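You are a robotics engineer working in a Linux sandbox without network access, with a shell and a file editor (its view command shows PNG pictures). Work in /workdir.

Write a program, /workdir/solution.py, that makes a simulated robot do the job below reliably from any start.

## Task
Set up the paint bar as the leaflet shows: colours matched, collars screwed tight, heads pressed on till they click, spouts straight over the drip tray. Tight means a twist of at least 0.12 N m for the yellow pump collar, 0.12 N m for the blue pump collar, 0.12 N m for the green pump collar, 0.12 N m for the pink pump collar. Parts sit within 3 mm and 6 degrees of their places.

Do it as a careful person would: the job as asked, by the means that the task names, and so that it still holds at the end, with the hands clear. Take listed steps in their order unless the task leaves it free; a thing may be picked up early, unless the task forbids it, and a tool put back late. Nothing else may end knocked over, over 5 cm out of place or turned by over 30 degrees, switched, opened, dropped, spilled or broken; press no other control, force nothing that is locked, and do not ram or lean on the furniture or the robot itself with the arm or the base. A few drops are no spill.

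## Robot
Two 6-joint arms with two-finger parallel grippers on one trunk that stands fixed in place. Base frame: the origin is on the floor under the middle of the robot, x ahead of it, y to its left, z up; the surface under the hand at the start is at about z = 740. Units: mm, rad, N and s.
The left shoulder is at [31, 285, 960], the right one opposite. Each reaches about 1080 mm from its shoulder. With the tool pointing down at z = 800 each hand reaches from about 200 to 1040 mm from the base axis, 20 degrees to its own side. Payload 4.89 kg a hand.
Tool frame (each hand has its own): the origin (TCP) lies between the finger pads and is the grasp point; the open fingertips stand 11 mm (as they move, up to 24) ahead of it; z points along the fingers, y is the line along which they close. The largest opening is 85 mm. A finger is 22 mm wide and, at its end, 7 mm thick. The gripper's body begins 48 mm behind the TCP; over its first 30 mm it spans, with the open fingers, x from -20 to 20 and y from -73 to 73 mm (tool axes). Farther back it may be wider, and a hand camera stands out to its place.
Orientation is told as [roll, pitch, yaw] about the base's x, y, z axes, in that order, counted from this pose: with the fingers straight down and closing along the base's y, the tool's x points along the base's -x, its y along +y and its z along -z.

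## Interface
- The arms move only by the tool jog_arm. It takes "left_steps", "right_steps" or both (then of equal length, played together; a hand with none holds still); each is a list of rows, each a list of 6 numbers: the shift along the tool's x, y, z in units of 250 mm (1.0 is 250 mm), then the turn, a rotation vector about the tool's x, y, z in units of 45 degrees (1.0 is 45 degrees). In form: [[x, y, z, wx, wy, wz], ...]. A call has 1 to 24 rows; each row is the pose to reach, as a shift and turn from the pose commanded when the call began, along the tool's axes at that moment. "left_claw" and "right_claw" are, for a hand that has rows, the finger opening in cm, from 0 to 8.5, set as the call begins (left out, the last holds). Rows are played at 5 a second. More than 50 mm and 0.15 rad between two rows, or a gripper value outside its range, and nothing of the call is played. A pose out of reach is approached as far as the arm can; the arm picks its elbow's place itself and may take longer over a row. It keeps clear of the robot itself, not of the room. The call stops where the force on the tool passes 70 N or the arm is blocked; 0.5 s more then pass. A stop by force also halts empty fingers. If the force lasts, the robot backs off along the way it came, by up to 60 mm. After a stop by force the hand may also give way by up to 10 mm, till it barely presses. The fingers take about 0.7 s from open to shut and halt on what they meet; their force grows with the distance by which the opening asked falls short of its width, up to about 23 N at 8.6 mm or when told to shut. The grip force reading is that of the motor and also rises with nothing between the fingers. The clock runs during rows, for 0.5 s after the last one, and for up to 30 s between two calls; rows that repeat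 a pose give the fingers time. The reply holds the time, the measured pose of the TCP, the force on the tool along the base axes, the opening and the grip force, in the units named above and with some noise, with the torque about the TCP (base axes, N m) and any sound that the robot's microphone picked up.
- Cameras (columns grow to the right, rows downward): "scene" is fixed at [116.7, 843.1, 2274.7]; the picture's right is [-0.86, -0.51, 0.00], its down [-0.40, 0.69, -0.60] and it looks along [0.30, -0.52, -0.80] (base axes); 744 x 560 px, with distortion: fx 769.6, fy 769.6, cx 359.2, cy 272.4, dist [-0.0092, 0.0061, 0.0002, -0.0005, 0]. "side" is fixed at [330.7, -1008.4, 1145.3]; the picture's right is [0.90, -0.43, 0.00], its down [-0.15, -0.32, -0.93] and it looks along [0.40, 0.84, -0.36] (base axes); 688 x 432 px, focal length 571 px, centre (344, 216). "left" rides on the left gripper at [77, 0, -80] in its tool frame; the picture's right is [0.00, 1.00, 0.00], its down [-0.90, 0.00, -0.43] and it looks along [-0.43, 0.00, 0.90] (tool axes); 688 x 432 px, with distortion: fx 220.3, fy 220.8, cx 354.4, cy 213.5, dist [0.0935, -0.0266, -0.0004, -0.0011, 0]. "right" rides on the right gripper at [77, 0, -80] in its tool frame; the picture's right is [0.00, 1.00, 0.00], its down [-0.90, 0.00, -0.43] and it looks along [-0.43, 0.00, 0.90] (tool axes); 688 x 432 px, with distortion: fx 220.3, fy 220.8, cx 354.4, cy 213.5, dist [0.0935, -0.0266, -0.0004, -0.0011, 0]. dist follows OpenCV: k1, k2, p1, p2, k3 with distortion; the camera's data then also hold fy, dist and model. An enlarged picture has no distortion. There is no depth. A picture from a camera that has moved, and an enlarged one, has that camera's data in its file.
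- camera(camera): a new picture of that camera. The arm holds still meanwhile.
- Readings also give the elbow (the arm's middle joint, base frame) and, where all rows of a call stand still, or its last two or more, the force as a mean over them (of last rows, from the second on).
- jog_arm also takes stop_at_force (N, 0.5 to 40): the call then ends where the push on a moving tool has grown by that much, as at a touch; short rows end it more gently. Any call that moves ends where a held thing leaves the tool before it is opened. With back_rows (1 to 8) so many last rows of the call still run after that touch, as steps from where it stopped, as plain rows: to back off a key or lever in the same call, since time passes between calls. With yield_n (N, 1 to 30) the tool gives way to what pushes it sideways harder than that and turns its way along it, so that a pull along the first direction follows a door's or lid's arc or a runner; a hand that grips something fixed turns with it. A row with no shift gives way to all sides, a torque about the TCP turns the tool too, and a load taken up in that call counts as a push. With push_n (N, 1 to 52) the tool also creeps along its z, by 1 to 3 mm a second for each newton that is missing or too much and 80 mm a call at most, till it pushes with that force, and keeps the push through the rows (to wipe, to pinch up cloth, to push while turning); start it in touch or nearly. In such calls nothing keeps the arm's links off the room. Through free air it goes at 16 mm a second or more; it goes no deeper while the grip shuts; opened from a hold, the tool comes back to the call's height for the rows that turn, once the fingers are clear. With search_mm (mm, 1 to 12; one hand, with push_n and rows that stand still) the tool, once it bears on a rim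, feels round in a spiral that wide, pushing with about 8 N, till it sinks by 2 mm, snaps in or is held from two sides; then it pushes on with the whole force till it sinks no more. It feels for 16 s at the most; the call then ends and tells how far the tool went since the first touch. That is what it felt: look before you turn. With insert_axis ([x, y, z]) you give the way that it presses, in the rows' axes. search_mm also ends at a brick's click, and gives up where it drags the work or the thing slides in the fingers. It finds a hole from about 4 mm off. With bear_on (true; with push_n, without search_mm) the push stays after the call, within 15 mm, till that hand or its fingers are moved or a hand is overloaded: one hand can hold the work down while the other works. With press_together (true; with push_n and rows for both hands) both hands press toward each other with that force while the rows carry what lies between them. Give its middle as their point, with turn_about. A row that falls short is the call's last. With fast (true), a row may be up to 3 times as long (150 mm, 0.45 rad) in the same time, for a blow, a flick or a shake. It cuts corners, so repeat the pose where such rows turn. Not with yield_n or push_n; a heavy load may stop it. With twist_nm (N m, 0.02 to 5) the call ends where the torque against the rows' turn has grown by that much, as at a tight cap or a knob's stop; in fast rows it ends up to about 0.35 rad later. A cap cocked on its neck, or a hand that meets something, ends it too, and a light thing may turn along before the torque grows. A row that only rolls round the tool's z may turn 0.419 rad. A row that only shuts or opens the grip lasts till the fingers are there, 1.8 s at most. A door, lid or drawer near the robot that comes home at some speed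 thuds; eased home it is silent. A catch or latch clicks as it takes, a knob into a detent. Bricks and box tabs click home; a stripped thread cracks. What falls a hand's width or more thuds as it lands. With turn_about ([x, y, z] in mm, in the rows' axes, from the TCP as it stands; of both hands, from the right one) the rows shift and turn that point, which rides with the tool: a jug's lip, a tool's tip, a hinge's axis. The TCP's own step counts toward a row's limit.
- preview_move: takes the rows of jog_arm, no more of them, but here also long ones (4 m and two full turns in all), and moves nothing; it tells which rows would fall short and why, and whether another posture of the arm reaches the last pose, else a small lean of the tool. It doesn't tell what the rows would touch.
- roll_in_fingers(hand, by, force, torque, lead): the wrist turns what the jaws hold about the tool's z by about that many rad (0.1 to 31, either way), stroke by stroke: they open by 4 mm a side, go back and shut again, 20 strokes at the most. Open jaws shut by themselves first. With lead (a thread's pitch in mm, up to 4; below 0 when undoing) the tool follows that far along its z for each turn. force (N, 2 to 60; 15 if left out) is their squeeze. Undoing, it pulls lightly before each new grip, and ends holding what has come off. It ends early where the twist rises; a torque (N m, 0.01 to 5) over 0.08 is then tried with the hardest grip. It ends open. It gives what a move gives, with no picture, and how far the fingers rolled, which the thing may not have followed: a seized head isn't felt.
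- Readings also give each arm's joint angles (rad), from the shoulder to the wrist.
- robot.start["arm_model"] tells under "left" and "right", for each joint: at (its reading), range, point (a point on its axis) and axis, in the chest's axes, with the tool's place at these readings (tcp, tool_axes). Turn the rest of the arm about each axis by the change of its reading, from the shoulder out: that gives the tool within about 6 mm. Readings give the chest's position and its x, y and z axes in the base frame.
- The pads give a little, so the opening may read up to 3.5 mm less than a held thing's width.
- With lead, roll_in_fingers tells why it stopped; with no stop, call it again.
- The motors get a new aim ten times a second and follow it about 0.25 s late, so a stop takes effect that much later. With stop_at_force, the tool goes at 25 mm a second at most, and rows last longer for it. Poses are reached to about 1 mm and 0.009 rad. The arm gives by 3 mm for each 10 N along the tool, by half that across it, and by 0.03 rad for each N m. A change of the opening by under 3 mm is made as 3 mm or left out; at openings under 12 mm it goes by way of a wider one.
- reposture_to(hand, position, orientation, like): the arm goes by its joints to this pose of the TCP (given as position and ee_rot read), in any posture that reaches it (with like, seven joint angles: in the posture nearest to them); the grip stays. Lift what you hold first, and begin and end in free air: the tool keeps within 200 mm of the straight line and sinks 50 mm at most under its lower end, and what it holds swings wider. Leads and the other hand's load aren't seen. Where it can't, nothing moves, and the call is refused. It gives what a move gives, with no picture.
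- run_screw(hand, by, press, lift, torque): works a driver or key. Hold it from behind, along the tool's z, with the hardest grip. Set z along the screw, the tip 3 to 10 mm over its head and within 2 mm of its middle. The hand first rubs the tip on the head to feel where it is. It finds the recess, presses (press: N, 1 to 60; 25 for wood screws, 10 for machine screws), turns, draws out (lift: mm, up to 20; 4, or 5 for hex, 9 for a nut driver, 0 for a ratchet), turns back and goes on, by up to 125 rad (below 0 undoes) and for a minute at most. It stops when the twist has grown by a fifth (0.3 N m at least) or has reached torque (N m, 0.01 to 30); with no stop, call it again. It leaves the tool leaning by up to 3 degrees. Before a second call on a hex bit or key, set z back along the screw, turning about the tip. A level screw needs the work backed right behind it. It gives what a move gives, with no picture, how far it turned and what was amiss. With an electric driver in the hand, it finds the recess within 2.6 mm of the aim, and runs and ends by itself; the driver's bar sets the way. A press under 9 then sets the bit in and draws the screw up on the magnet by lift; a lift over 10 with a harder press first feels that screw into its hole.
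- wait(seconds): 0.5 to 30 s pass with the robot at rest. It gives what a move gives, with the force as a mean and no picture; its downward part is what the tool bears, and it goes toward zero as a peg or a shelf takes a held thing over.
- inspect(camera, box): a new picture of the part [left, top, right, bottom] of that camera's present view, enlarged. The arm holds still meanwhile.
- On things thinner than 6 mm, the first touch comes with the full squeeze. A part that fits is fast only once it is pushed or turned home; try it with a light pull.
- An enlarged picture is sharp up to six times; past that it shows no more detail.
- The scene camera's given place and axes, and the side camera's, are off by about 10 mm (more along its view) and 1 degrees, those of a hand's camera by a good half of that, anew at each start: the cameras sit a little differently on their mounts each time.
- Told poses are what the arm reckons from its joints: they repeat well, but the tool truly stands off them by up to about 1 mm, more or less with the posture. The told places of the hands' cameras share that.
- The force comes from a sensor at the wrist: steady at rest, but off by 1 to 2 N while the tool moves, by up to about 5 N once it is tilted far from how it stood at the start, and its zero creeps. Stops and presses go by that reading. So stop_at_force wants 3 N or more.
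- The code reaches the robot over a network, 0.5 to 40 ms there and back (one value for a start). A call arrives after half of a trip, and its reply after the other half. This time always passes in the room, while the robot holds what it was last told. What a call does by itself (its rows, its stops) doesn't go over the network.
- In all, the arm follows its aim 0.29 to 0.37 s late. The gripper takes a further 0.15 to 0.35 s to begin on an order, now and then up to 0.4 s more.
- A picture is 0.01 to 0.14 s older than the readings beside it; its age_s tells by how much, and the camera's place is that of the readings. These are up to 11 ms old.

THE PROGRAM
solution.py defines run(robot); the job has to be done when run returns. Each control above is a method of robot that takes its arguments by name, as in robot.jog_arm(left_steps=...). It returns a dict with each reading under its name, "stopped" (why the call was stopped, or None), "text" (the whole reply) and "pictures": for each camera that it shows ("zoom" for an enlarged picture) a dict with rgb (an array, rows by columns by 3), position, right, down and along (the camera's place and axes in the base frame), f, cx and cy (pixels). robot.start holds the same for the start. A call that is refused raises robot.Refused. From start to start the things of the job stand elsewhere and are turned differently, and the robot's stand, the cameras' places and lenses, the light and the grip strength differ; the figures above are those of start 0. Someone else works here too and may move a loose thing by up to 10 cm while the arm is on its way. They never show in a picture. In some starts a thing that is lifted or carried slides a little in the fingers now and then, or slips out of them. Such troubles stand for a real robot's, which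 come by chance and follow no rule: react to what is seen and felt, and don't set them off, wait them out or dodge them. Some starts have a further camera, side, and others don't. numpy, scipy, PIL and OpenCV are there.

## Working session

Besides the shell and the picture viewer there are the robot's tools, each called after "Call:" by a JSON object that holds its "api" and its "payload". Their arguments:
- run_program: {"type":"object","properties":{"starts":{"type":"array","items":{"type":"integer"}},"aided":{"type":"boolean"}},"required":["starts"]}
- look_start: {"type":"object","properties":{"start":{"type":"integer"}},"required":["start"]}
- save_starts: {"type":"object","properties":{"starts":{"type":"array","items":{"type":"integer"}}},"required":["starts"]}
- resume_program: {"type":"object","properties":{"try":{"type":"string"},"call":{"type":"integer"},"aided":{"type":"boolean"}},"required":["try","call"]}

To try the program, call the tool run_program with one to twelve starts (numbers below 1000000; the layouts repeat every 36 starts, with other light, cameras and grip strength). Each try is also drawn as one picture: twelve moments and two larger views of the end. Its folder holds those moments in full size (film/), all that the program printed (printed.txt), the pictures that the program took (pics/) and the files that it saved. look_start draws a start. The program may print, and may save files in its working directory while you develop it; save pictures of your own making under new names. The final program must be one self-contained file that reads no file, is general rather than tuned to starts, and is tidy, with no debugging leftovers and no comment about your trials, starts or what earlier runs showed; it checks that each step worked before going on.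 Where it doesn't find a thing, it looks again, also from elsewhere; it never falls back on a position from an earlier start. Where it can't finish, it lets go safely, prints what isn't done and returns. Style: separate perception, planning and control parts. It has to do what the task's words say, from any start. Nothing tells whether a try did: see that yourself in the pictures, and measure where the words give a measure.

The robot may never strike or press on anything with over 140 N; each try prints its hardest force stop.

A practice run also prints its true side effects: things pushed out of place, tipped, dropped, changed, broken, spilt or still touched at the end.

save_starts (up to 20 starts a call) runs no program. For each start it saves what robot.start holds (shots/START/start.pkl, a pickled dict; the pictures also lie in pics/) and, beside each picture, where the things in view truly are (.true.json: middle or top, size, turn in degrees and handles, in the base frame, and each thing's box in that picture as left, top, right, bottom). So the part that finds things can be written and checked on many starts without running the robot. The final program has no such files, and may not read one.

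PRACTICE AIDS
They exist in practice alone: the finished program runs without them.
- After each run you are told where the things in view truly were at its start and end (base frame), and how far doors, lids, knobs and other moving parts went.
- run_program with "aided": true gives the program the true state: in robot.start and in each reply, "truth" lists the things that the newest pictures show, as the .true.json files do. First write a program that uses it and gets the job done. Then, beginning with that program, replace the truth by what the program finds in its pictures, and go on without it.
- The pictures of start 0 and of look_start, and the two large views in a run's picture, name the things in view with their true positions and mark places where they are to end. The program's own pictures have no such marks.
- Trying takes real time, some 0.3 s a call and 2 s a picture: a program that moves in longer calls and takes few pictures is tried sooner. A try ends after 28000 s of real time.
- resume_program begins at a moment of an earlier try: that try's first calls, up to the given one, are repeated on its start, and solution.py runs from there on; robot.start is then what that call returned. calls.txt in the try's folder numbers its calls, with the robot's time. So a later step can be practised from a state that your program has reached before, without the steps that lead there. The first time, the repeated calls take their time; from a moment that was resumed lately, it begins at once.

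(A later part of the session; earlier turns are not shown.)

Call:
{"api": "run_program", "payload": {"starts": [110,112,113,114,116,119,120,122,124,128,129,130], "aided": true}}

```text
start 110: the program ran to its end; ended at 827 s after 452 calls; force stops 0; side effects: none; picture: runs/025_start110/film.png
truly, at the start (base frame, mm): drip tray middle [633.0, 172.0, 750.0], turned 2.0 degrees; square yellow bottle middle [752.0, 343.0, 789.0], turned 76.0 degrees; square blue bottle middle [472.0, 57.0, 789.0], turned -116.0 degrees; square green bottle middle [614.0, 395.0, 789.0], turned -168.0 degrees; square pink bottle middle [560.0, 283.0, 789.0], turned 44.0 degrees; yellow pump collar middle [819.0, -245.0, 756.0], turned 7.0 degrees; yellow pump head middle [412.0, -251.0, 750.0], turned 146.0 degrees; blue pump collar middle [552.0, -95.0, 757.0], turned -115.0 degrees; blue pump head middle [477.0, -457.0, 750.0], turned -53.0 degrees; green pump collar middle [652.0, -343.0, 756.0], turned -39.0 degrees; green pump head middle [424.0, -84.0, 750.0], turned -31.0 degrees; pink pump collar middle [809.0, -536.0, 756.0], turned -1.0 degrees; pink pump head middle [658.0, -442.0, 750.0], turned 117.0 degrees; pump holder middle [749.0, -375.0, 780.0], turned -90.0 degrees; paint bar stand middle [659.0, -40.0, 758.0], turned -90.0 degrees
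truly, at the end (base frame, mm): drip tray middle [622.0, -40.0, 759.0], turned 90.0 degrees; square yellow bottle middle [691.0, 77.0, 797.0], turned 89.0 degrees; square blue bottle middle [691.0, -1.0, 797.0], turned -91.0 degrees; square green bottle middle [691.0, -79.0, 797.0], turned 90.0 degrees; square pink bottle middle [691.0, -157.0, 797.0], turned -1.0 degrees; yellow pump collar middle [691.0, 77.0, 818.0], turned -105.0 degrees; yellow pump head middle [667.0, 77.0, 872.0], turned -90.0 degrees; blue pump collar middle [691.0, -1.0, 818.0], turned 138.0 degrees; blue pump head middle [667.0, -1.0, 872.0], turned -90.0 degrees; green pump collar middle [691.0, -79.0, 818.0], turned -114.0 degrees; green pump head middle [667.0, -79.0, 872.0], turned -90.0 degrees; pink pump collar middle [691.0, -157.0, 818.0], turned -114.0 degrees; pink pump head middle [668.0, -157.0, 872.0], turned -89.0 degrees; pump holder middle [749.0, -375.0, 780.0], turned -90.0 degrees
[108s #59] the green bottle did not come along
[595s #308] something has moved at the tray
[599s #310] something has moved at the tray
[640s #338] the blue head did not come along
[657s #347] something has moved at the pink head
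[707s #375] something has moved at the pink head
[827s #452] The paint bar is set up.
wall 859 cpu 59 views 91

start 112: the program ran to its end; ended at 890 s after 476 calls; force stops 0; side effects: none; picture: runs/025_start112/film.png
truly, at the start (base frame, mm): drip tray middle [802.0, 278.0, 750.0], turned -3.0 degrees; square yellow bottle middle [828.0, 451.0, 789.0], turned -105.0 degrees; square blue bottle middle [785.0, 368.0, 789.0], turned 179.0 degrees; square green bottle middle [611.0, 389.0, 789.0], turned 58.0 degrees; square pink bottle middle [919.0, 391.0, 789.0], turned 102.0 degrees; yellow pump collar middle [1015.0, -449.0, 756.0], turned 150.0 degrees; yellow pump head middle [725.0, -268.0, 750.0], turned 130.0 degrees; blue pump collar middle [903.0, -236.0, 764.0], turned 100.0 degrees; blue pump head middle [746.0, -399.0, 750.0], turned 134.0 degrees; green pump collar middle [884.0, -418.0, 756.0], turned -12.0 degrees; green pump head middle [961.0, -20.0, 750.0], turned -130.0 degrees; pink pump collar middle [890.0, -340.0, 756.0], turned -139.0 degrees; pink pump head middle [972.0, -142.0, 750.0], turned -85.0 degrees; pump holder middle [949.0, -306.0, 780.0], turned -90.0 degrees; paint bar stand middle [809.0, 60.0, 758.0], turned -90.0 degrees
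truly, at the end (base frame, mm): drip tray middle [772.0, 60.0, 759.0], turned 90.0 degrees; square yellow bottle middle [841.0, 176.0, 797.0], turned -90.0 degrees; square blue bottle middle [841.0, 99.0, 797.0], turned -179.0 degrees; square green bottle middle [841.0, 21.0, 797.0], turned -1.0 degrees; square pink bottle middle [841.0, -57.0, 797.0], turned 89.0 degrees; yellow pump collar middle [841.0, 176.0, 818.0], turned -56.0 degrees; yellow pump head middle [817.0, 176.0, 872.0], turned -90.0 degrees; blue pump collar middle [841.0, 99.0, 817.0], turned 140.0 degrees; blue pump head middle [817.0, 99.0, 872.0], turned -90.0 degrees; green pump collar middle [841.0, 21.0, 818.0], turned -115.0 degrees; green pump head middle [818.0, 21.0, 872.0], turned -90.0 degrees; pink pump collar middle [841.0, -57.0, 818.0], turned -81.0 degrees; pink pump head middle [818.0, -57.0, 872.0], turned -90.0 degrees
[707s #362] the tray is not seen at its place
[890s #476] The paint bar is set up.
wall 913 cpu 64 views 88

start 113: the program ran to its end; ended at 1012 s after 526 calls; force stops 0; side effects: none; picture: runs/025_start113/film.png
truly, at the start (base frame, mm): drip tray middle [902.0, 17.0, 750.0], turned 82.0 degrees; square yellow bottle middle [826.0, 361.0, 789.0], turned -126.0 degrees; square blue bottle middle [603.0, 133.0, 789.0], turned 155.0 degrees; square green bottle middle [643.0, 408.0, 789.0], turned -166.0 degrees; square pink bottle middle [547.0, -40.0, 789.0], turned -90.0 degrees; yellow pump collar middle [657.0, -388.0, 756.0], turned -117.0 degrees; yellow pump head middle [552.0, -122.0, 750.0], turned -46.0 degrees; blue pump collar middle [922.0, -174.0, 756.0], turned 176.0 degrees; blue pump head middle [561.0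, -484.0, 750.0], turned 73.0 degrees; green pump collar middle [900.0, -531.0, 756.0], turned 58.0 degrees; green pump head middle [767.0, -366.0, 750.0], turned 143.0 degrees; pink pump collar middle [947.0, -421.0, 756.0], turned -96.0 degrees; pink pump head middle [894.0, -590.0, 750.0], turned -78.0 degrees; paint bar stand middle [759.0, -90.0, 758.0], turned -90.0 degrees; pump holder middle [849.0, -425.0, 780.0], turned -90.0 degrees
truly, at the end (base frame, mm): drip tray middle [723.0, -90.0, 759.0], turned 90.0 degrees; square yellow bottle middle [791.0, 27.0, 797.0], turned -180.0 degrees; square blue bottle middle [791.0, -51.0, 797.0], turned 180.0 degrees; square green bottle middle [791.0, -129.0, 797.0], turned 180.0 degrees; square pink bottle middle [792.0, -207.0, 797.0], turned -91.0 degrees; yellow pump collar middle [791.0, 27.0, 818.0], turned 8.0 degrees; yellow pump head middle [767.0, 27.0, 872.0], turned -90.0 degrees; blue pump collar middle [791.0, -51.0, 818.0], turned -54.0 degrees; blue pump head middle [768.0, -51.0, 872.0], turned -90.0 degrees; green pump collar middle [582.0, -75.0, 757.0], turned 47.0 degrees; green pump head middle [767.0, -366.0, 750.0], turned 143.0 degrees; pink pump collar middle [792.0, -207.0, 818.0], turned 65.0 degrees; pink pump head middle [768.0, -207.0, 872.0], turned -90.0 degrees
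[175s #87] something has moved at the yellow pump
[300s #148] something has moved at the pink pump
[328s #164] the pink pump is not seen at its place
[431s #211] something has moved at the blue pump
[441s #214] something has moved at the blue pump
[466s #228] something has moved at the blue pump
[468s #230] something has moved at the blue pump
[584s #292] the fingers met something at the green pump
[603s #301] something has moved at the green pump
[625s #304] something has moved at the holder
[690s #332] something has moved at the green pump
[696s #336] the fingers met something at the green pump
[709s #344] something has moved at the green pump
[715s #347] something has moved at the green pump
[721s #351] the fingers met something at the green pump
[734s #359] something has moved at the green pump
[741s #362] something has moved at the green pump
[746s #366] the fingers met something at the green pump
[757s #372] something has moved at the tray
[776s #383] the stand is not where it was
[947s #481] something has moved at the blue head
[994s #515] something has moved at the holder
[1012s #526] Not done: green pump, green head
wall 1012 cpu 124 views 123

start 114: the program ran to its end; ended at 837 s after 445 calls; force stops 0; side effects: none; picture: runs/025_start114/film.png
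truly, at the start (base frame, mm): drip tray middle [937.0, 173.0, 750.0], turned -4.0 degrees; square yellow bottle middle [713.0, 205.0, 789.0], turned -47.0 degrees; square blue bottle middle [740.0, 304.0, 789.0], turned -57.0 degrees; square green bottle middle [559.0, 266.0, 789.0], turned 109.0 degrees; square pink bottle middle [900.0, 369.0, 789.0], turned -76.0 degrees; yellow pump collar middle [934.0, -446.0, 756.0], turned 55.0 degrees; yellow pump head middle [542.0, -303.0, 750.0], turned 179.0 degrees; blue pump collar middle [913.0, -186.0, 756.0], turned 93.0 degrees; blue pump head middle [718.0, -643.0, 750.0], turned -49.0 degrees; green pump collar middle [801.0, -610.0, 756.0], turned 58.0 degrees; green pump head middle [627.0, -44.0, 750.0], turned -120.0 degrees; pink pump collar middle [747.0, -316.0, 756.0], turned -174.0 degrees; pink pump head middle [550.0, -203.0, 750.0], turned 159.0 degrees; paint bar stand middle [759.0, -90.0, 758.0], turned -90.0 degrees; pump holder middle [852.0, -472.0, 780.0], turned -102.0 degrees
truly, at the end (base frame, mm): drip tray middle [722.0, -90.0, 759.0], turned 90.0 degrees; square yellow bottle middle [791.0, 27.0, 797.0], turned -90.0 degrees; square blue bottle middle [791.0, -51.0, 797.0], turned -89.0 degrees; square green bottle middle [791.0, -129.0, 797.0], turned 90.0 degrees; square pink bottle middle [791.0, -207.0, 797.0], turned -91.0 degrees; yellow pump collar middle [791.0, 27.0, 818.0], turned -72.0 degrees; yellow pump head middle [768.0, 28.0, 872.0], turned -90.0 degrees; blue pump collar middle [791.0, -51.0, 818.0], turned -71.0 degrees; blue pump head middle [768.0, -50.0, 872.0], turned -90.0 degrees; green pump collar middle [791.0, -129.0, 818.0], turned 25.0 degrees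; green pump head middle [768.0, -129.0, 872.0], turned -90.0 degrees; pink pump collar middle [791.0, -207.0, 818.0], turned -57.0 degrees; pink pump head middle [768.0, -207.0, 872.0], turned -90.0 degrees
[303s #155] something has moved at the blue pump
[543s #274] something has moved at the green pump
[679s #345] something has moved at the yellow head
[836s #445] The paint bar is set up.
wall 897 cpu 59 views 86

start 116: the program ran to its end; ended at 1001 s after 491 calls; force stops 0; side effects: none; picture: runs/025_start116/film.png
truly, at the start (base frame, mm): drip tray middle [946.0, 170.0, 750.0], turned 88.0 degrees; square yellow bottle middle [684.0, 463.0, 789.0], turned -60.0 degrees; square blue bottle middle [921.0, 442.0, 789.0], turned -112.0 degrees; square green bottle middle [805.0, 259.0, 789.0], turned -72.0 degrees; square pink bottle middle [1020.0, 335.0, 789.0], turned -101.0 degrees; yellow pump collar middle [978.0, -498.0, 756.0], turned -17.0 degrees; yellow pump head middle [959.0, -31.0, 750.0], turned -72.0 degrees; blue pump collar middle [822.0, -310.0, 756.0], turned -126.0 degrees; blue pump head middle [573.0, -384.0, 750.0], turned 22.0 degrees; green pump collar middle [761.0, -319.0, 756.0], turned 168.0 degrees; green pump head middle [632.0, -65.0, 750.0], turned -47.0 degrees; pink pump collar middle [846.0, -445.0, 756.0], turned -3.0 degrees; pink pump head middle [983.0, -398.0, 750.0], turned 44.0 degrees; pump holder middle [884.0, -372.0, 780.0], turned -78.0 degrees; paint bar stand middle [809.0, 10.0, 758.0], turned -90.0 degrees
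truly, at the end (base frame, mm): drip tray middle [772.0, 10.0, 759.0], turned 90.0 degrees; square yellow bottle middle [841.0, 127.0, 797.0], turned -89.0 degrees; square blue bottle middle [841.0, 49.0, 797.0], turned 179.0 degrees; square green bottle middle [841.0, -29.0, 797.0], turned -91.0 degrees; square pink bottle middle [841.0, -107.0, 797.0], turned -89.0 degrees; yellow pump collar middle [841.0, 127.0, 817.0], turned -95.0 degrees; yellow pump head middle [818.0, 127.0, 872.0], turned -90.0 degrees; blue pump collar middle [841.0, 49.0, 818.0], turned -20.0 degrees; blue pump head middle [818.0, 49.0, 872.0], turned -90.0 degrees; green pump collar middle [841.0, -29.0, 818.0], turned -54.0 degrees; green pump head middle [818.0, -29.0, 872.0], turned -90.0 degrees; pink pump collar middle [841.0, -107.0, 818.0], turned -113.0 degrees; pink pump head middle [818.0, -107.0, 872.0], turned -90.0 degrees
[508s #227] something has moved at the blue pump
[523s #232] the fingers met something at the blue pump
[789s #366] the left hand was stopped on its way: stopped in row 15 (left hand): the held thing left the tool; the commanded pose is now the measured one
[816s #382] the fingers missed the yellow head
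[1001s #491] The paint bar is set up.
wall 1053 cpu 126 views 96

start 119: the program ran to its end; ended at 890 s after 472 calls; force stops 0; side effects: none; picture: runs/025_start119/film.png
truly, at the start (base frame, mm): drip tray middle [547.0, 313.0, 750.0], turned -2.0 degrees; square yellow bottle middle [764.0, 321.0, 789.0], turned -110.0 degrees; square blue bottle middle [830.0, 403.0, 789.0], turned -78.0 degrees; square green bottle middle [604.0, 502.0, 789.0], turned -15.0 degrees; square pink bottle middle [533.0, 144.0, 789.0], turned 4.0 degrees; yellow pump collar middle [797.0, 27.0, 756.0], turned -118.0 degrees; yellow pump head middle [467.0, -131.0, 750.0], turned -99.0 degrees; blue pump collar middle [589.0, -446.0, 756.0], turned 13.0 degrees; blue pump head middle [458.0, -217.0, 750.0], turned -95.0 degrees; green pump collar middle [813.0, -181.0, 756.0], turned -20.0 degrees; green pump head middle [641.0, -299.0, 750.0], turned 17.0 degrees; pink pump collar middle [698.0, -318.0, 756.0], turned -143.0 degrees; pink pump head middle [870.0, -367.0, 750.0], turned 57.0 degrees; pump holder middle [749.0, -275.0, 780.0], turned -90.0 degrees; paint bar stand middle [659.0, 60.0, 758.0], turned -90.0 degrees
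truly, at the end (base frame, mm): drip tray middle [622.0, 61.0, 759.0], turned -90.0 degrees; square yellow bottle middle [691.0, 177.0, 797.0], turned -91.0 degrees; square blue bottle middle [691.0, 98.0, 797.0], turned -90.0 degrees; square green bottle middle [691.0, 21.0, 797.0], turned -91.0 degrees; square pink bottle middle [691.0, -57.0, 797.0], turned 0.0 degrees; yellow pump collar middle [691.0, 177.0, 818.0], turned -56.0 degrees; yellow pump head middle [668.0, 177.0, 872.0], turned -90.0 degrees; blue pump collar middle [691.0, 98.0, 818.0], turned -84.0 degrees; blue pump head middle [668.0, 99.0, 872.0], turned -90.0 degrees; green pump collar middle [691.0, 21.0, 818.0], turned -75.0 degrees; green pump head middle [667.0, 21.0, 872.0], turned -90.0 degrees; pink pump collar middle [691.0, -57.0, 818.0], turned -62.0 degrees; pink pump head middle [668.0, -58.0, 872.0], turned -89.0 degrees
[594s #299] something has moved at the pink pump
[890s #472] The paint bar is set up.
wall 942 cpu 93 views 88

start 120: the program ran to its end; ended at 805 s after 425 calls; force stops 0; side effects: none; picture: runs/025_start120/film.png
truly, at the start (base frame, mm): drip tray middle [803.0, 347.0, 750.0], turned 87.0 degrees; square yellow bottle middle [697.0, 483.0, 789.0], turned -87.0 degrees; square blue bottle middle [609.0, 567.0, 789.0], turned -36.0 degrees; square green bottle middle [471.0, 387.0, 789.0], turned -34.0 degrees; square pink bottle middle [480.0, 180.0, 789.0], turned -162.0 degrees; yellow pump collar middle [851.0, 37.0, 756.0], turned 43.0 degrees; yellow pump head middle [469.0, -347.0, 750.0], turned -158.0 degrees; blue pump collar middle [668.0, -289.0, 756.0], turned 151.0 degrees; blue pump head middle [869.0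, -268.0, 750.0], turned 113.0 degrees; green pump collar middle [803.0, -4.0, 755.0], turned 4.0 degrees; green pump head middle [516.0, 78.0, 750.0], turned -95.0 degrees; pink pump collar middle [546.0, -226.0, 756.0], turned -102.0 degrees; pink pump head middle [533.0, -80.0, 750.0], turned -2.0 degrees; pump holder middle [736.0, -228.0, 780.0], turned -74.0 degrees; paint bar stand middle [659.0, 110.0, 758.0], turned -90.0 degrees
truly, at the end (base frame, mm): drip tray middle [622.0, 109.0, 759.0], turned 90.0 degrees; square yellow bottle middle [691.0, 227.0, 797.0], turned -90.0 degrees; square blue bottle middle [691.0, 149.0, 797.0], turned -1.0 degrees; square green bottle middle [691.0, 71.0, 797.0], turned -90.0 degrees; square pink bottle middle [691.0, -7.0, 797.0], turned 179.0 degrees; yellow pump collar middle [691.0, 227.0, 818.0], turned -25.0 degrees; yellow pump head middle [667.0, 227.0, 872.0], turned -90.0 degrees; blue pump collar middle [691.0, 149.0, 818.0], turned -140.0 degrees; blue pump head middle [667.0, 149.0, 872.0], turned -90.0 degrees; green pump collar middle [691.0, 71.0, 818.0], turned 157.0 degrees; green pump head middle [667.0, 71.0, 872.0], turned -90.0 degrees; pink pump collar middle [691.0, -7.0, 818.0], turned -111.0 degrees; pink pump head middle [667.0, -7.0, 872.0], turned -90.0 degrees
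[95s #45] the blue bottle did not come along
[508s #256] something has moved at the blue pump
[804s #425] The paint bar is set up.
wall 900 cpu 64 views 83

start 122: the program ran to its end; ended at 1012 s after 491 calls; force stops 0; side effects: none; picture: runs/025_start122/film.png
truly, at the start (base frame, mm): drip tray middle [868.0, 233.0, 750.0], turned -1.0 degrees; square yellow bottle middle [615.0, 341.0, 789.0], turned -158.0 degrees; square blue bottle middle [759.0, 491.0, 789.0], turned -152.0 degrees; square green bottle middle [637.0, 134.0, 789.0], turned 120.0 degrees; square pink bottle middle [864.0, 317.0, 789.0], turned -2.0 degrees; yellow pump collar middle [896.0, -212.0, 756.0], turned -163.0 degrees; yellow pump head middle [559.0, -479.0, 750.0], turned -75.0 degrees; blue pump collar middle [906.0, -57.0, 756.0], turned 102.0 degrees; blue pump head middle [678.0, -274.0, 750.0], turned 171.0 degrees; green pump collar middle [860.0, -344.0, 765.0], turned 146.0 degrees; green pump head middle [582.0, -141.0, 750.0], turned -76.0 degrees; pink pump collar middle [874.0, -385.0, 756.0], turned 147.0 degrees; pink pump head middle [604.0, -279.0, 750.0], turned 159.0 degrees; paint bar stand middle [759.0, 10.0, 758.0], turned -90.0 degrees
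truly, at the end (base frame, mm): drip tray middle [723.0, 10.0, 759.0], turned -90.0 degrees; square yellow bottle middle [791.0, 127.0, 797.0], turned 179.0 degrees; square blue bottle middle [791.0, 49.0, 797.0], turned 180.0 degrees; square green bottle middle [791.0, -29.0, 797.0], turned 89.0 degrees; square pink bottle middle [791.0, -107.0, 797.0], turned 0.0 degrees; yellow pump collar middle [791.0, 127.0, 818.0], turned -54.0 degrees; yellow pump head middle [767.0, 127.0, 872.0], turned -90.0 degrees; blue pump collar middle [791.0, 49.0, 818.0], turned -55.0 degrees; blue pump head middle [767.0, 49.0, 872.0], turned -90.0 degrees; green pump collar middle [791.0, -29.0, 818.0], turned 126.0 degrees; green pump head middle [768.0, -29.0, 872.0], turned -90.0 degrees; pink pump collar middle [791.0, -107.0, 818.0], turned -178.0 degrees; pink pump head middle [767.0, -107.0, 872.0], turned -90.0 degrees
[358s #160] the blue pump is not seen at its place
[480s #209] something has moved at the pink pump
[631s #271] something has moved at the green pump
[820s #373] the tray is not seen at its place
[1012s #491] The paint bar is set up.
wall 1211 cpu 257 views 95

start 124: the program ran to its end; ended at 980 s after 470 calls; force stops 0; side effects: none; picture: runs/025_start124/film.png
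truly, at the start (base frame, mm): drip tray middle [931.0, 275.0, 750.0], turned 3.0 degrees; square yellow bottle middle [870.0, 190.0, 789.0], turned -29.0 degrees; square blue bottle middle [800.0, 370.0, 789.0], turned -179.0 degrees; square green bottle middle [661.0, 269.0, 789.0], turned -117.0 degrees; square pink bottle middle [535.0, 309.0, 789.0], turned 171.0 degrees; yellow pump collar middle [891.0, -123.0, 755.0], turned 99.0 degrees; yellow pump head middle [538.0, -484.0, 750.0], turned 5.0 degrees; blue pump collar middle [665.0, -272.0, 756.0], turned -167.0 degrees; blue pump head middle [640.0, -397.0, 750.0], turned -54.0 degrees; green pump collar middle [897.0, -201.0, 756.0], turned 132.0 degrees; green pump head middle [851.0, 7.0, 750.0], turned 126.0 degrees; pink pump collar middle [596.0, -165.0, 756.0], turned 81.0 degrees; pink pump head middle [947.0, -324.0, 750.0], turned 28.0 degrees; pump holder middle [819.0, -297.0, 780.0], turned -88.0 degrees; paint bar stand middle [709.0, 10.0, 758.0], turned -90.0 degrees
truly, at the end (base frame, mm): drip tray middle [673.0, 10.0, 759.0], turned -90.0 degrees; square yellow bottle middle [741.0, 127.0, 797.0], turned -1.0 degrees; square blue bottle middle [741.0, 49.0, 797.0], turned 179.0 degrees; square green bottle middle [741.0, -29.0, 797.0], turned 179.0 degrees; square pink bottle middle [741.0, -107.0, 797.0], turned 179.0 degrees; yellow pump collar middle [741.0, 127.0, 818.0], turned -38.0 degrees; yellow pump head middle [717.0, 127.0, 872.0], turned -89.0 degrees; blue pump collar middle [741.0, 49.0, 818.0], turned -56.0 degrees; blue pump head middle [718.0, 49.0, 872.0], turned -90.0 degrees; green pump collar middle [741.0, -29.0, 818.0], turned -6.0 degrees; green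 pump head middle [717.0, -29.0, 872.0], turned -90.0 degrees; pink pump collar middle [741.0, -107.0, 818.0], turned -72.0 degrees; pink pump head middle [717.0, -107.0, 872.0], turned -90.0 degrees
[251s #133] the fingers met something at the pink pump
[287s #156] the pink pump is not seen at its place
[667s #341] the tray is not seen at its place
[710s #351] the fingers missed the green head
[980s #470] Not done: tray
wall 1111 cpu 229 views 93

start 128: the program ran to its end; ended at 860 s after 448 calls; force stops 0; side effects: none; picture: runs/025_start128/film.png
truly, at the start (base frame, mm): drip tray middle [819.0, 359.0, 750.0], turned -10.0 degrees; square yellow bottle middle [730.0, 491.0, 789.0], turned -40.0 degrees; square blue bottle middle [622.0, 411.0, 789.0], turned 180.0 degrees; square green bottle middle [807.0, 480.0, 789.0], turned 179.0 degrees; square pink bottle middle [916.0, 483.0, 789.0], turned 40.0 degrees; yellow pump collar middle [662.0, -176.0, 756.0], turned 46.0 degrees; yellow pump head middle [769.0, -137.0, 750.0], turned -178.0 degrees; blue pump collar middle [880.0, 31.0, 756.0], turned -162.0 degrees; blue pump head middle [917.0, -348.0, 750.0], turned -3.0 degrees; green pump collar middle [774.0, -254.0, 756.0], turned -119.0 degrees; green pump head middle [1016.0, -187.0, 750.0], turned 61.0 degrees; pink pump collar middle [657.0, -257.0, 756.0], turned 25.0 degrees; pink pump head middle [672.0, -412.0, 750.0], turned -50.0 degrees; paint bar stand middle [759.0, 110.0, 758.0], turned -90.0 degrees; pump holder middle [849.0, -225.0, 780.0], turned -90.0 degrees
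truly, at the end (base frame, mm): drip tray middle [724.0, 109.0, 759.0], turned -90.0 degrees; square yellow bottle middle [791.0, 227.0, 797.0], turned -91.0 degrees; square blue bottle middle [791.0, 149.0, 797.0], turned 180.0 degrees; square green bottle middle [791.0, 71.0, 797.0], turned 179.0 degrees; square pink bottle middle [791.0, -7.0, 797.0], turned -1.0 degrees; yellow pump collar middle [791.0, 227.0, 818.0], turned -66.0 degrees; yellow pump head middle [767.0, 227.0, 872.0], turned -90.0 degrees; blue pump collar middle [791.0, 149.0, 817.0], turned -61.0 degrees; blue pump head middle [768.0, 149.0, 872.0], turned -90.0 degrees; green pump collar middle [791.0, 71.0, 818.0], turned 138.0 degrees; green pump head middle [768.0, 71.0, 872.0], turned -90.0 degrees; pink pump collar middle [791.0, -7.0, 818.0], turned -101.0 degrees; pink pump head middle [768.0, -7.0, 872.0], turned -90.0 degrees
[860s #448] The paint bar is set up.
wall 891 cpu 57 views 87

start 129: the program ran to its end; ended at 892 s after 459 calls; force stops 0; side effects: none; picture: runs/025_start129/film.png
truly, at the start (base frame, mm): drip tray middle [934.0, 302.0, 750.0], turned -133.0 degrees; square yellow bottle middle [706.0, 465.0, 789.0], turned 17.0 degrees; square blue bottle middle [908.0, 76.0, 789.0], turned 87.0 degrees; square green bottle middle [614.0, 118.0, 789.0], turned -95.0 degrees; square pink bottle middle [732.0, 261.0, 789.0], turned 121.0 degrees; yellow pump collar middle [635.0, -439.0, 756.0], turned 33.0 degrees; yellow pump head middle [903.0, -538.0, 750.0], turned 78.0 degrees; blue pump collar middle [648.0, -245.0, 756.0], turned 57.0 degrees; blue pump head middle [981.0, -404.0, 750.0], turned 141.0 degrees; green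 pump collar middle [822.0, -538.0, 756.0], turned 46.0 degrees; green pump head middle [911.0, -3.0, 750.0], turned 87.0 degrees; pink pump collar middle [899.0, -143.0, 756.0], turned 100.0 degrees; pink pump head middle [670.0, -379.0, 750.0], turned 83.0 degrees; paint bar stand middle [759.0, -40.0, 758.0], turned -90.0 degrees
truly, at the end (base frame, mm): drip tray middle [721.0, -39.0, 759.0], turned -90.0 degrees; square yellow bottle middle [790.0, 77.0, 797.0], turned -1.0 degrees; square blue bottle middle [790.0, -1.0, 797.0], turned 90.0 degrees; square green bottle middle [791.0, -79.0, 797.0], turned -90.0 degrees; square pink bottle middle [791.0, -157.0, 797.0], turned -1.0 degrees; yellow pump collar middle [790.0, 77.0, 818.0], turned -68.0 degrees; yellow pump head middle [767.0, 77.0, 872.0], turned -90.0 degrees; blue pump collar middle [790.0, -1.0, 818.0], turned -19.0 degrees; blue pump head middle [766.0, -1.0, 872.0], turned -90.0 degrees; green pump collar middle [791.0, -79.0, 818.0], turned -69.0 degrees; green pump head middle [767.0, -79.0, 872.0], turned -89.0 degrees; pink pump collar middle [791.0, -157.0, 818.0], turned -83.0 degrees; pink pump head middle [767.0, -157.0, 872.0], turned -90.0 degrees
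[162s #88] the pink bottle did not come along
[892s #459] The paint bar is set up.
wall 899 cpu 55 views 87

start 130: the program ran to its end; ended at 848 s after 433 calls; force stops 0; side effects: none; picture: runs/025_start130/film.png
truly, at the start (base frame, mm): drip tray middle [772.0, 293.0, 750.0], turned -2.0 degrees; square yellow bottle middle [596.0, 561.0, 789.0], turned -146.0 degrees; square blue bottle middle [725.0, 503.0, 789.0], turned -17.0 degrees; square green bottle middle [669.0, 387.0, 789.0], turned 79.0 degrees; square pink bottle middle [871.0, 424.0, 789.0], turned 156.0 degrees; yellow pump collar middle [673.0, -343.0, 756.0], turned 158.0 degrees; yellow pump head middle [844.0, -49.0, 750.0], turned -101.0 degrees; blue pump collar middle [799.0, -359.0, 764.0], turned -103.0 degrees; blue pump head middle [686.0, -450.0, 750.0], turned 6.0 degrees; green pump collar middle [526.0, -227.0, 756.0], turned 142.0 degrees; green pump head middle [574.0, -175.0, 750.0], turned 41.0 degrees; pink pump collar middle [842.0, -222.0, 756.0], turned 58.0 degrees; pink pump head middle [541.0, 6.0, 750.0], turned -95.0 degrees; pump holder middle [770.0, -276.0, 780.0], turned -91.0 degrees
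truly, at the end (base frame, mm): drip tray middle [671.0, 60.0, 759.0], turned -88.0 degrees; square yellow bottle middle [736.0, 179.0, 797.0], turned -177.0 degrees; square blue bottle middle [738.0, 101.0, 797.0], turned -88.0 degrees; square green bottle middle [740.0, 23.0, 797.0], turned 91.0 degrees; square pink bottle middle [742.0, -55.0, 797.0], turned 91.0 degrees; yellow pump collar middle [736.0, 179.0, 818.0], turned 98.0 degrees; yellow pump head middle [712.0, 178.0, 872.0], turned -88.0 degrees; blue pump collar middle [738.0, 101.0, 818.0], turned -36.0 degrees; blue pump head middle [714.0, 100.0, 872.0], turned -89.0 degrees; green pump collar middle [740.0, 23.0, 818.0], turned -39.0 degrees; green pump head middle [716.0, 22.0, 872.0], turned -89.0 degrees; pink pump collar middle [742.0, -55.0, 818.0], turned -84.0 degrees; pink pump head middle [718.0, -55.0, 872.0], turned -89.0 degrees
[498s #238] something has moved at the blue pump
[525s #253] something has moved at the blue pump
[696s #346] the pink head is not seen at its place
[848s #433] The paint bar is set up.
wall 865 cpu 74 views 83
```

```bash
cd /workdir && t(){ grep -E "$4" runs/$1/trace.txt | awk -v a=$2 -v b=$3 '{s=substr($0,9,4)+0; if(s>=a&&s<=b)print}' | sed -E 's/ +/ /g; s/\[ /[/g' | cut -c1-190; echo; }; t 025_start113 0 30 "locate"; t 025_start113 283 366 "(locate|confirm) (green pump|holder)|relay|seat |PRINT|free|slide|STOP|stopped"
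```

```text
 41.7 # 25 locate leaflet True q=0.62 [1067.9 -137.5 739.4]/[0.2 0. -2.2] est-true [0.9 -1.1 -1.6] true [1067.0, -137.0, 873.0] yaw -92.0 tilt 0
 41.7 # 25 locate holder True q=0.62 [847.6 -426. 739.4]/[-0. 0.1 -0.3] est-true [-1.4 -1. -0.6] true [849.0, -425.0, 780.0] yaw -90.0 tilt 0
 41.7 # 25 locate yellow bottle True q=0.71 [824.9 360.5 740.2]/[0. 0. 54.9] est-true [-1.1 -0.5 0.7] true [826.0, 361.0, 789.0] yaw -126.0 tilt 0
 41.7 # 25 locate blue bottle True q=0.66 [601.9 132.7 740.3]/[-0. 0. 65.2] est-true [-1.1 -0.3 0.8] true [603.0, 133.0, 789.0] yaw 155.0 tilt 0
 41.7 # 25 locate green bottle True q=0.64 [642. 407.5 740. ]/[-0. 0. 15.1] est-true [-1. -0.4 0.5] true [643.0, 408.0, 789.0] yaw -166.0 tilt 0
 41.7 # 25 locate pink bottle True q=0.58 [545.4 -40.4 740. ]/[-0. 0. 1.2] est-true [-1.5 -0.3 0.5] true [547.0, -40.0, 789.0] yaw -90.0 tilt 0
 41.7 # 25 locate yellow pump True q=0.73 [631.3 -376.3 757. ]/[-110.8 26.5 113.5] est-true [-3.4 0.3 0.4] true [657.0, -388.0, 756.0] yaw -117.0 tilt 88
 41.7 # 25 locate blue pump True q=0.69 [922.8 -148.6 756.8]/[-64.1 68.2 68.3] est-true [-0.7 0.5 -0.8] true [922.0, -174.0, 756.0] yaw 176.0 tilt 88
 41.7 # 25 locate green pump True q=0.70 [922.4 -548.7 755.7]/[25.4 86.4 -25.8] est-true [1.3 -4.2 -0.8] true [900.0, -531.0, 756.0] yaw 58.0 tilt 88
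 41.7 # 25 locate pink pump True q=0.62 [922.4 -420.6 755.2]/[-123.3 3.2 128.2] est-true [0.3 -0.9 -1.8] true [947.0, -421.0, 756.0] yaw -96.0 tilt 88
 41.7 # 25 locate yellow head False q=0.49
 41.7 # 25 locate blue head True q=0.62 [535.1 -476.9 739.8]/[-0. -0. -16.7] est-true [-3.4 0.4 0. ] true [561.0, -484.0, 750.0] yaw 73.0 tilt 0
 41.7 # 25 locate green head True q=0.67 [749.9 -384.3 740.1]/[0. -0. 52.6] est-true [-2.9 0.3 0.3] true [767.0, -366.0, 750.0] yaw 143.0 tilt 0
 41.7 # 25 locate pink head False q=0.49
 41.7 # 25 locate tray True q=0.75 [900.4 16.9 739. ]/[-0. 0. -7.5] est-true [-1.6 -0.1 -1. ] true [902.0, 17.0, 750.0] yaw 82.0 tilt 0

 569.6 #284 > r 13 {'twist_nm': 0.2} [793.9, -53.3, 859.3] [-0.4 -0.1 173.2] F [-0.1, 0.0, 0.8] Tz -0.01 gap 32.4 stopped in row 4 (right hand): the torque grew by the amount asked; the comm
 573.2 #288 relay green pump <right w33/41 c7.7 place-lean 15 exit [84.1 -54.1 5.7] goal [605. -100. 756.5]>
 579.9 #290 confirm green pump 0.87 q=0.87 [924.2 -547.5 755.9]/[24.4 85. -25.5] est-true [3.1 -3.2 -1.2] true [900.0, -531.0, 756.0] yaw 58.0 tilt 88
 583.5 #292 > r 9 {'stop_at_force': 6} [919.5, -544.0, 779.2] [0. 17.7 147.8] F [1.2, -1.3, 2.4] Tz 0.05 gap 40.4 stopped in row 9 (right hand): the force on the tool changed by as much as w
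 583.5 #292 PRINT the fingers met something at the green pump
 592.2 #297 confirm holder 0.64 q=0.64 [844.9 -428.9 739.2]/[0. 0.1 0.1] est-true [-4. -3.9 -0.8] true [849.0, -425.0, 780.0] yaw -90.0 tilt 0
 595.6 #299 locate green pump True q=0.63 [919.5 -547.8 755.5]/[24.5 91.8 -22.7] est-true [-2.1 -4.4 1.3] true [900.0, -531.0, 756.0] yaw 58.0 tilt 88
 595.6 #299 relay green pump <right w33/50 c6.7 place-lean 15 exit [60.7 -34.8 12. ] goal [605. -100. 756.5]>
 602.8 #301 confirm green pump 0.79 q=0.79 [919.2 -544. 755.4]/[24.2 86.5 -24.7] est-true [-2.1 -0. -1.1] true [900.0, -531.0, 756.0] yaw 58.0 tilt 88
 602.8 #301 PRINT something has moved at the green pump
 602.8 #301 free green pump <right w48/68 c0.0 place-lean 0 exit [550.2 470.8 1.9] goal [844.9 -428.9 739.2]>
 602.8 #301 slide_holder <right w48/68 c0.0 place-lean 0 exit [550.2 470.8 1.9] goal [844.9 -428.9 739.2]>
 625.3 #304 confirm holder 0.85 q=0.85 [848.8 -429.6 739.4]/[0. 0.1 -0.1] est-true [-0.1 -4.6 -0.6] true [849.0, -425.0, 780.0] yaw -90.0 tilt 0
 625.3 #304 confirm green pump 0.53 q=0.53 [918.5 -547.3 755.5]/[25.4 88.6 -24.9] est-true [-2.7 -3.1 0. ] true [900.0, -531.0, 756.0] yaw 58.0 tilt 88
 625.3 #304 PRINT something has moved at the holder
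 625.3 #304 free green pump <right w48/68 c0.0 place-lean 0 exit [551.8 473.3 1.9] goal [848.8 -429.6 739.4]>
 625.3 #304 slide_holder <right w48/68 c0.0 place-lean 0 exit [551.8 473.3 1.9] goal [848.8 -429.6 739.4]>
 644.1 #306 confirm holder 0.76 q=0.76 [848.5 -430.9 739.4]/[0. 0.1 -0. ] est-true [-0.4 -5.9 -0.6] true [849.0, -425.0, 780.0] yaw -90.0 tilt 0
 654.0 #311 > r 4 {'stop_at_force': 3.5} [848.2, -430.7, 821.5] [0.1 0.2 44.9] F [-0.5, -0.8, 1.0] Tz 0.07 gap 47.6 stopped in row 4 (right hand): the force on the tool changed by as much as
 657.1 #314 confirm holder 0.83 q=0.83 [848.8 -430. 739.3]/[-0.1 0.1 -45.2] est-true [-3.2 -4. -0.7] true [852.0, -426.0, 780.0] yaw -135.0 tilt 0
 659.5 #316 confirm holder 0.74 q=0.74 [847.6 -426.1 739.4]/[-0.1 0.1 -44.9] est-true [-4.3 -0.1 -0.6] true [852.0, -426.0, 780.0] yaw -135.0 tilt 0
 663.0 #318 locate green pump True q=0.72 [920. -546.5 753.8]/[24.8 85.1 -25.9] est-true [-1. -2.1 -3.2] true [900.0, -531.0, 756.0] yaw 58.0 tilt 88
 663.0 #318 relay green pump <right w33/50 c0.0 place-lean 0 exit [0. 0. 49.] goal [585. -100. 756.5]>
 669.7 #320 confirm green pump 0.90 q=0.90 [920. -544.1 754.5]/[25.2 87.2 -25.3] est-true [-1.1 0.3 -1.6] true [900.0, -531.0, 756.0] yaw 58.0 tilt 88
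 685.0 #328 > r 7 {'stop_at_force': 3.5} [587.3, -99.3, 788.1] [0.1 1.4 0.6] F [-0.2, -1.0, 2.1] Tz 0.05 gap 32.4 stopped in row 2 (right hand): the force on the tool changed by as much as w
 687.6 #330 seat green pump <right w33/50 c6.4 place-lean 55 exit [0. 0. 49.] goal [790.7 -129. 850.8]>
 689.7 #332 confirm green pump 0.00 q=0.23 [585.4 -99.6 777.3]/[-0.1 89.8 0.1] est-true [-21.6 -24.6 20.2] true [582.0, -75.0, 757.0] yaw 47.0 tilt 90
 689.7 #332 locate green pump True q=0.90 [598.1 -91.7 756.6]/[34. 85. -34.2] est-true [-2. 0.6 -0.5] true [582.0, -75.0, 757.0] yaw 47.0 tilt 90
 689.7 #332 PRINT something has moved at the green pump
 689.7 #332 seat green pump <right w33/50 c6.5 place-lean 55 exit [0. 0. 49.] goal [790.7 -129. 850.8]>
 692.1 #334 confirm green pump 0.87 q=0.87 [598.8 -89.7 756.6]/[34.7 86.5 -33.9] est-true [-1.2 2.6 0.2] true [582.0, -75.0, 757.0] yaw 47.0 tilt 90
 695.8 #336 > r 9 {'stop_at_force': 6} [608.8, -98.6, 775.1] [-0.2 36.2 -43.7] F [-0.8, 0.3, -0.1] Tz 0.02 gap 50.1 stopped in row 9 (right hand): the force on the tool changed by as much as
 695.8 #336 PRINT the fingers met something at the green pump
 705.0 #342 locate green pump True q=0.75 [596. -92.3 756.2]/[33.8 82.4 -35.5] est-true [-3.8 0.2 -2. ] true [582.0, -75.0, 757.0] yaw 47.0 tilt 90
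 705.0 #342 seat green pump <right w33/50 c7.3 place-lean 55 exit [0. 0. 49.] goal [790.7 -129. 850.8]>
 708.6 #344 confirm green pump 0.85 q=0.85 [604.1 -95.1 756. ]/[33. 82.9 -34.5] est-true [4. -3. -2.1] true [582.0, -75.0, 757.0] yaw 47.0 tilt 90
 708.6 #344 PRINT something has moved at the green pump
 708.6 #344 seat green pump <right w33/50 c6.8 place-lean 55 exit [0. 0. 49.] goal [790.7 -129. 850.8]>
 715.2 #347 confirm green pump 0.64 q=0.64 [602.3 -92.9 755.9]/[34.2 85.2 -34.2] est-true [2.2 -0.6 -1.1] true [582.0, -75.0, 757.0] yaw 47.0 tilt 90
 715.2 #347 locate green pump True q=0.89 [599. -89.7 756.8]/[34.4 86. -33.9] est-true [-1.1 2.6 0.1] true [582.0, -75.0, 757.0] yaw 47.0 tilt 90
 715.2 #347 PRINT something has moved at the green pump
 715.2 #347 seat green pump <right w33/50 c6.5 place-lean 55 exit [0. 0. 49.] goal [790.7 -129. 850.8]>
 717.0 #349 confirm green pump 0.89 q=0.89 [599. -89.8 756.6]/[34.5 86.5 -33.7] est-true [-1.2 2.4 0.2] true [582.0, -75.0, 757.0] yaw 47.0 tilt 90
 720.8 #351 > r 9 {'stop_at_force': 6} [608.4, -97.8, 774.2] [0. 36.4 -43.4] F [-0.7, 0.7, -0.6] Tz 0.06 gap 50.1 stopped in row 9 (right hand): the force on the tool changed by as much as w
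 720.8 #351 PRINT the fingers met something at the green pump
 730.0 #357 locate green pump True q=0.72 [595.9 -92.2 756.2]/[33.7 81.7 -35.8] est-true [-3.8 0.4 -2.4] true [582.0, -75.0, 757.0] yaw 47.0 tilt 90
 730.0 #357 seat green pump <right w33/50 c7.2 place-lean 55 exit [0. 0. 49.] goal [790.7 -129. 850.8]>
 733.5 #359 confirm green pump 0.70 q=0.70 [604. -95.2 756.2]/[32. 80. -35.2] est-true [4. -3.1 -3.2] true [582.0, -75.0, 757.0] yaw 47.0 tilt 90
 733.5 #359 locate green pump True q=0.86 [604.5 -95.7 756.2]/[33.5 84.5 -34.1] est-true [4.3 -3.6 -1.2] true [582.0, -75.0, 757.0] yaw 47.0 tilt 90
 733.5 #359 PRINT something has moved at the green pump
 733.5 #359 seat green pump <right w33/50 c6.8 place-lean 55 exit [0. 0. 49.] goal [790.7 -129. 850.8]>
 740.7 #362 confirm green pump 0.57 q=0.57 [603.5 -93.8 756.3]/[34.4 85.9 -33.9] est-true [3.4 -1.6 -0.4] true [582.0, -75.0, 757.0] yaw 47.0 tilt 90
 740.7 #362 locate green pump True q=0.85 [599.2 -89.7 756.7]/[34.4 86. -33.9] est-true [-0.9 2.5 0. ] true [582.0, -75.0, 757.0] yaw 47.0 tilt 90
 740.7 #362 PRINT something has moved at the green pump
 740.7 #362 seat green pump <right w33/50 c6.5 place-lean 55 exit [0. 0. 49.] goal [792.5 -123.9 850.9]>
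 742.3 #364 confirm green pump 0.88 q=0.88 [599. -89.5 756.8]/[34.5 86.3 -33.8] est-true [-1.1 2.7 0.3] true [582.0, -75.0, 757.0] yaw 47.0 tilt 90
 745.9 #366 > r 9 {'stop_at_force': 6} [607.9, -97.8, 773.6] [0. 36.4 -43.6] F [-0.8, 0.3, 0.9] Tz 0.0 gap 50.1 stopped in row 9 (right hand): the force on the tool changed by as much as was
 745.9 #366 PRINT the fingers met something at the green pump
```

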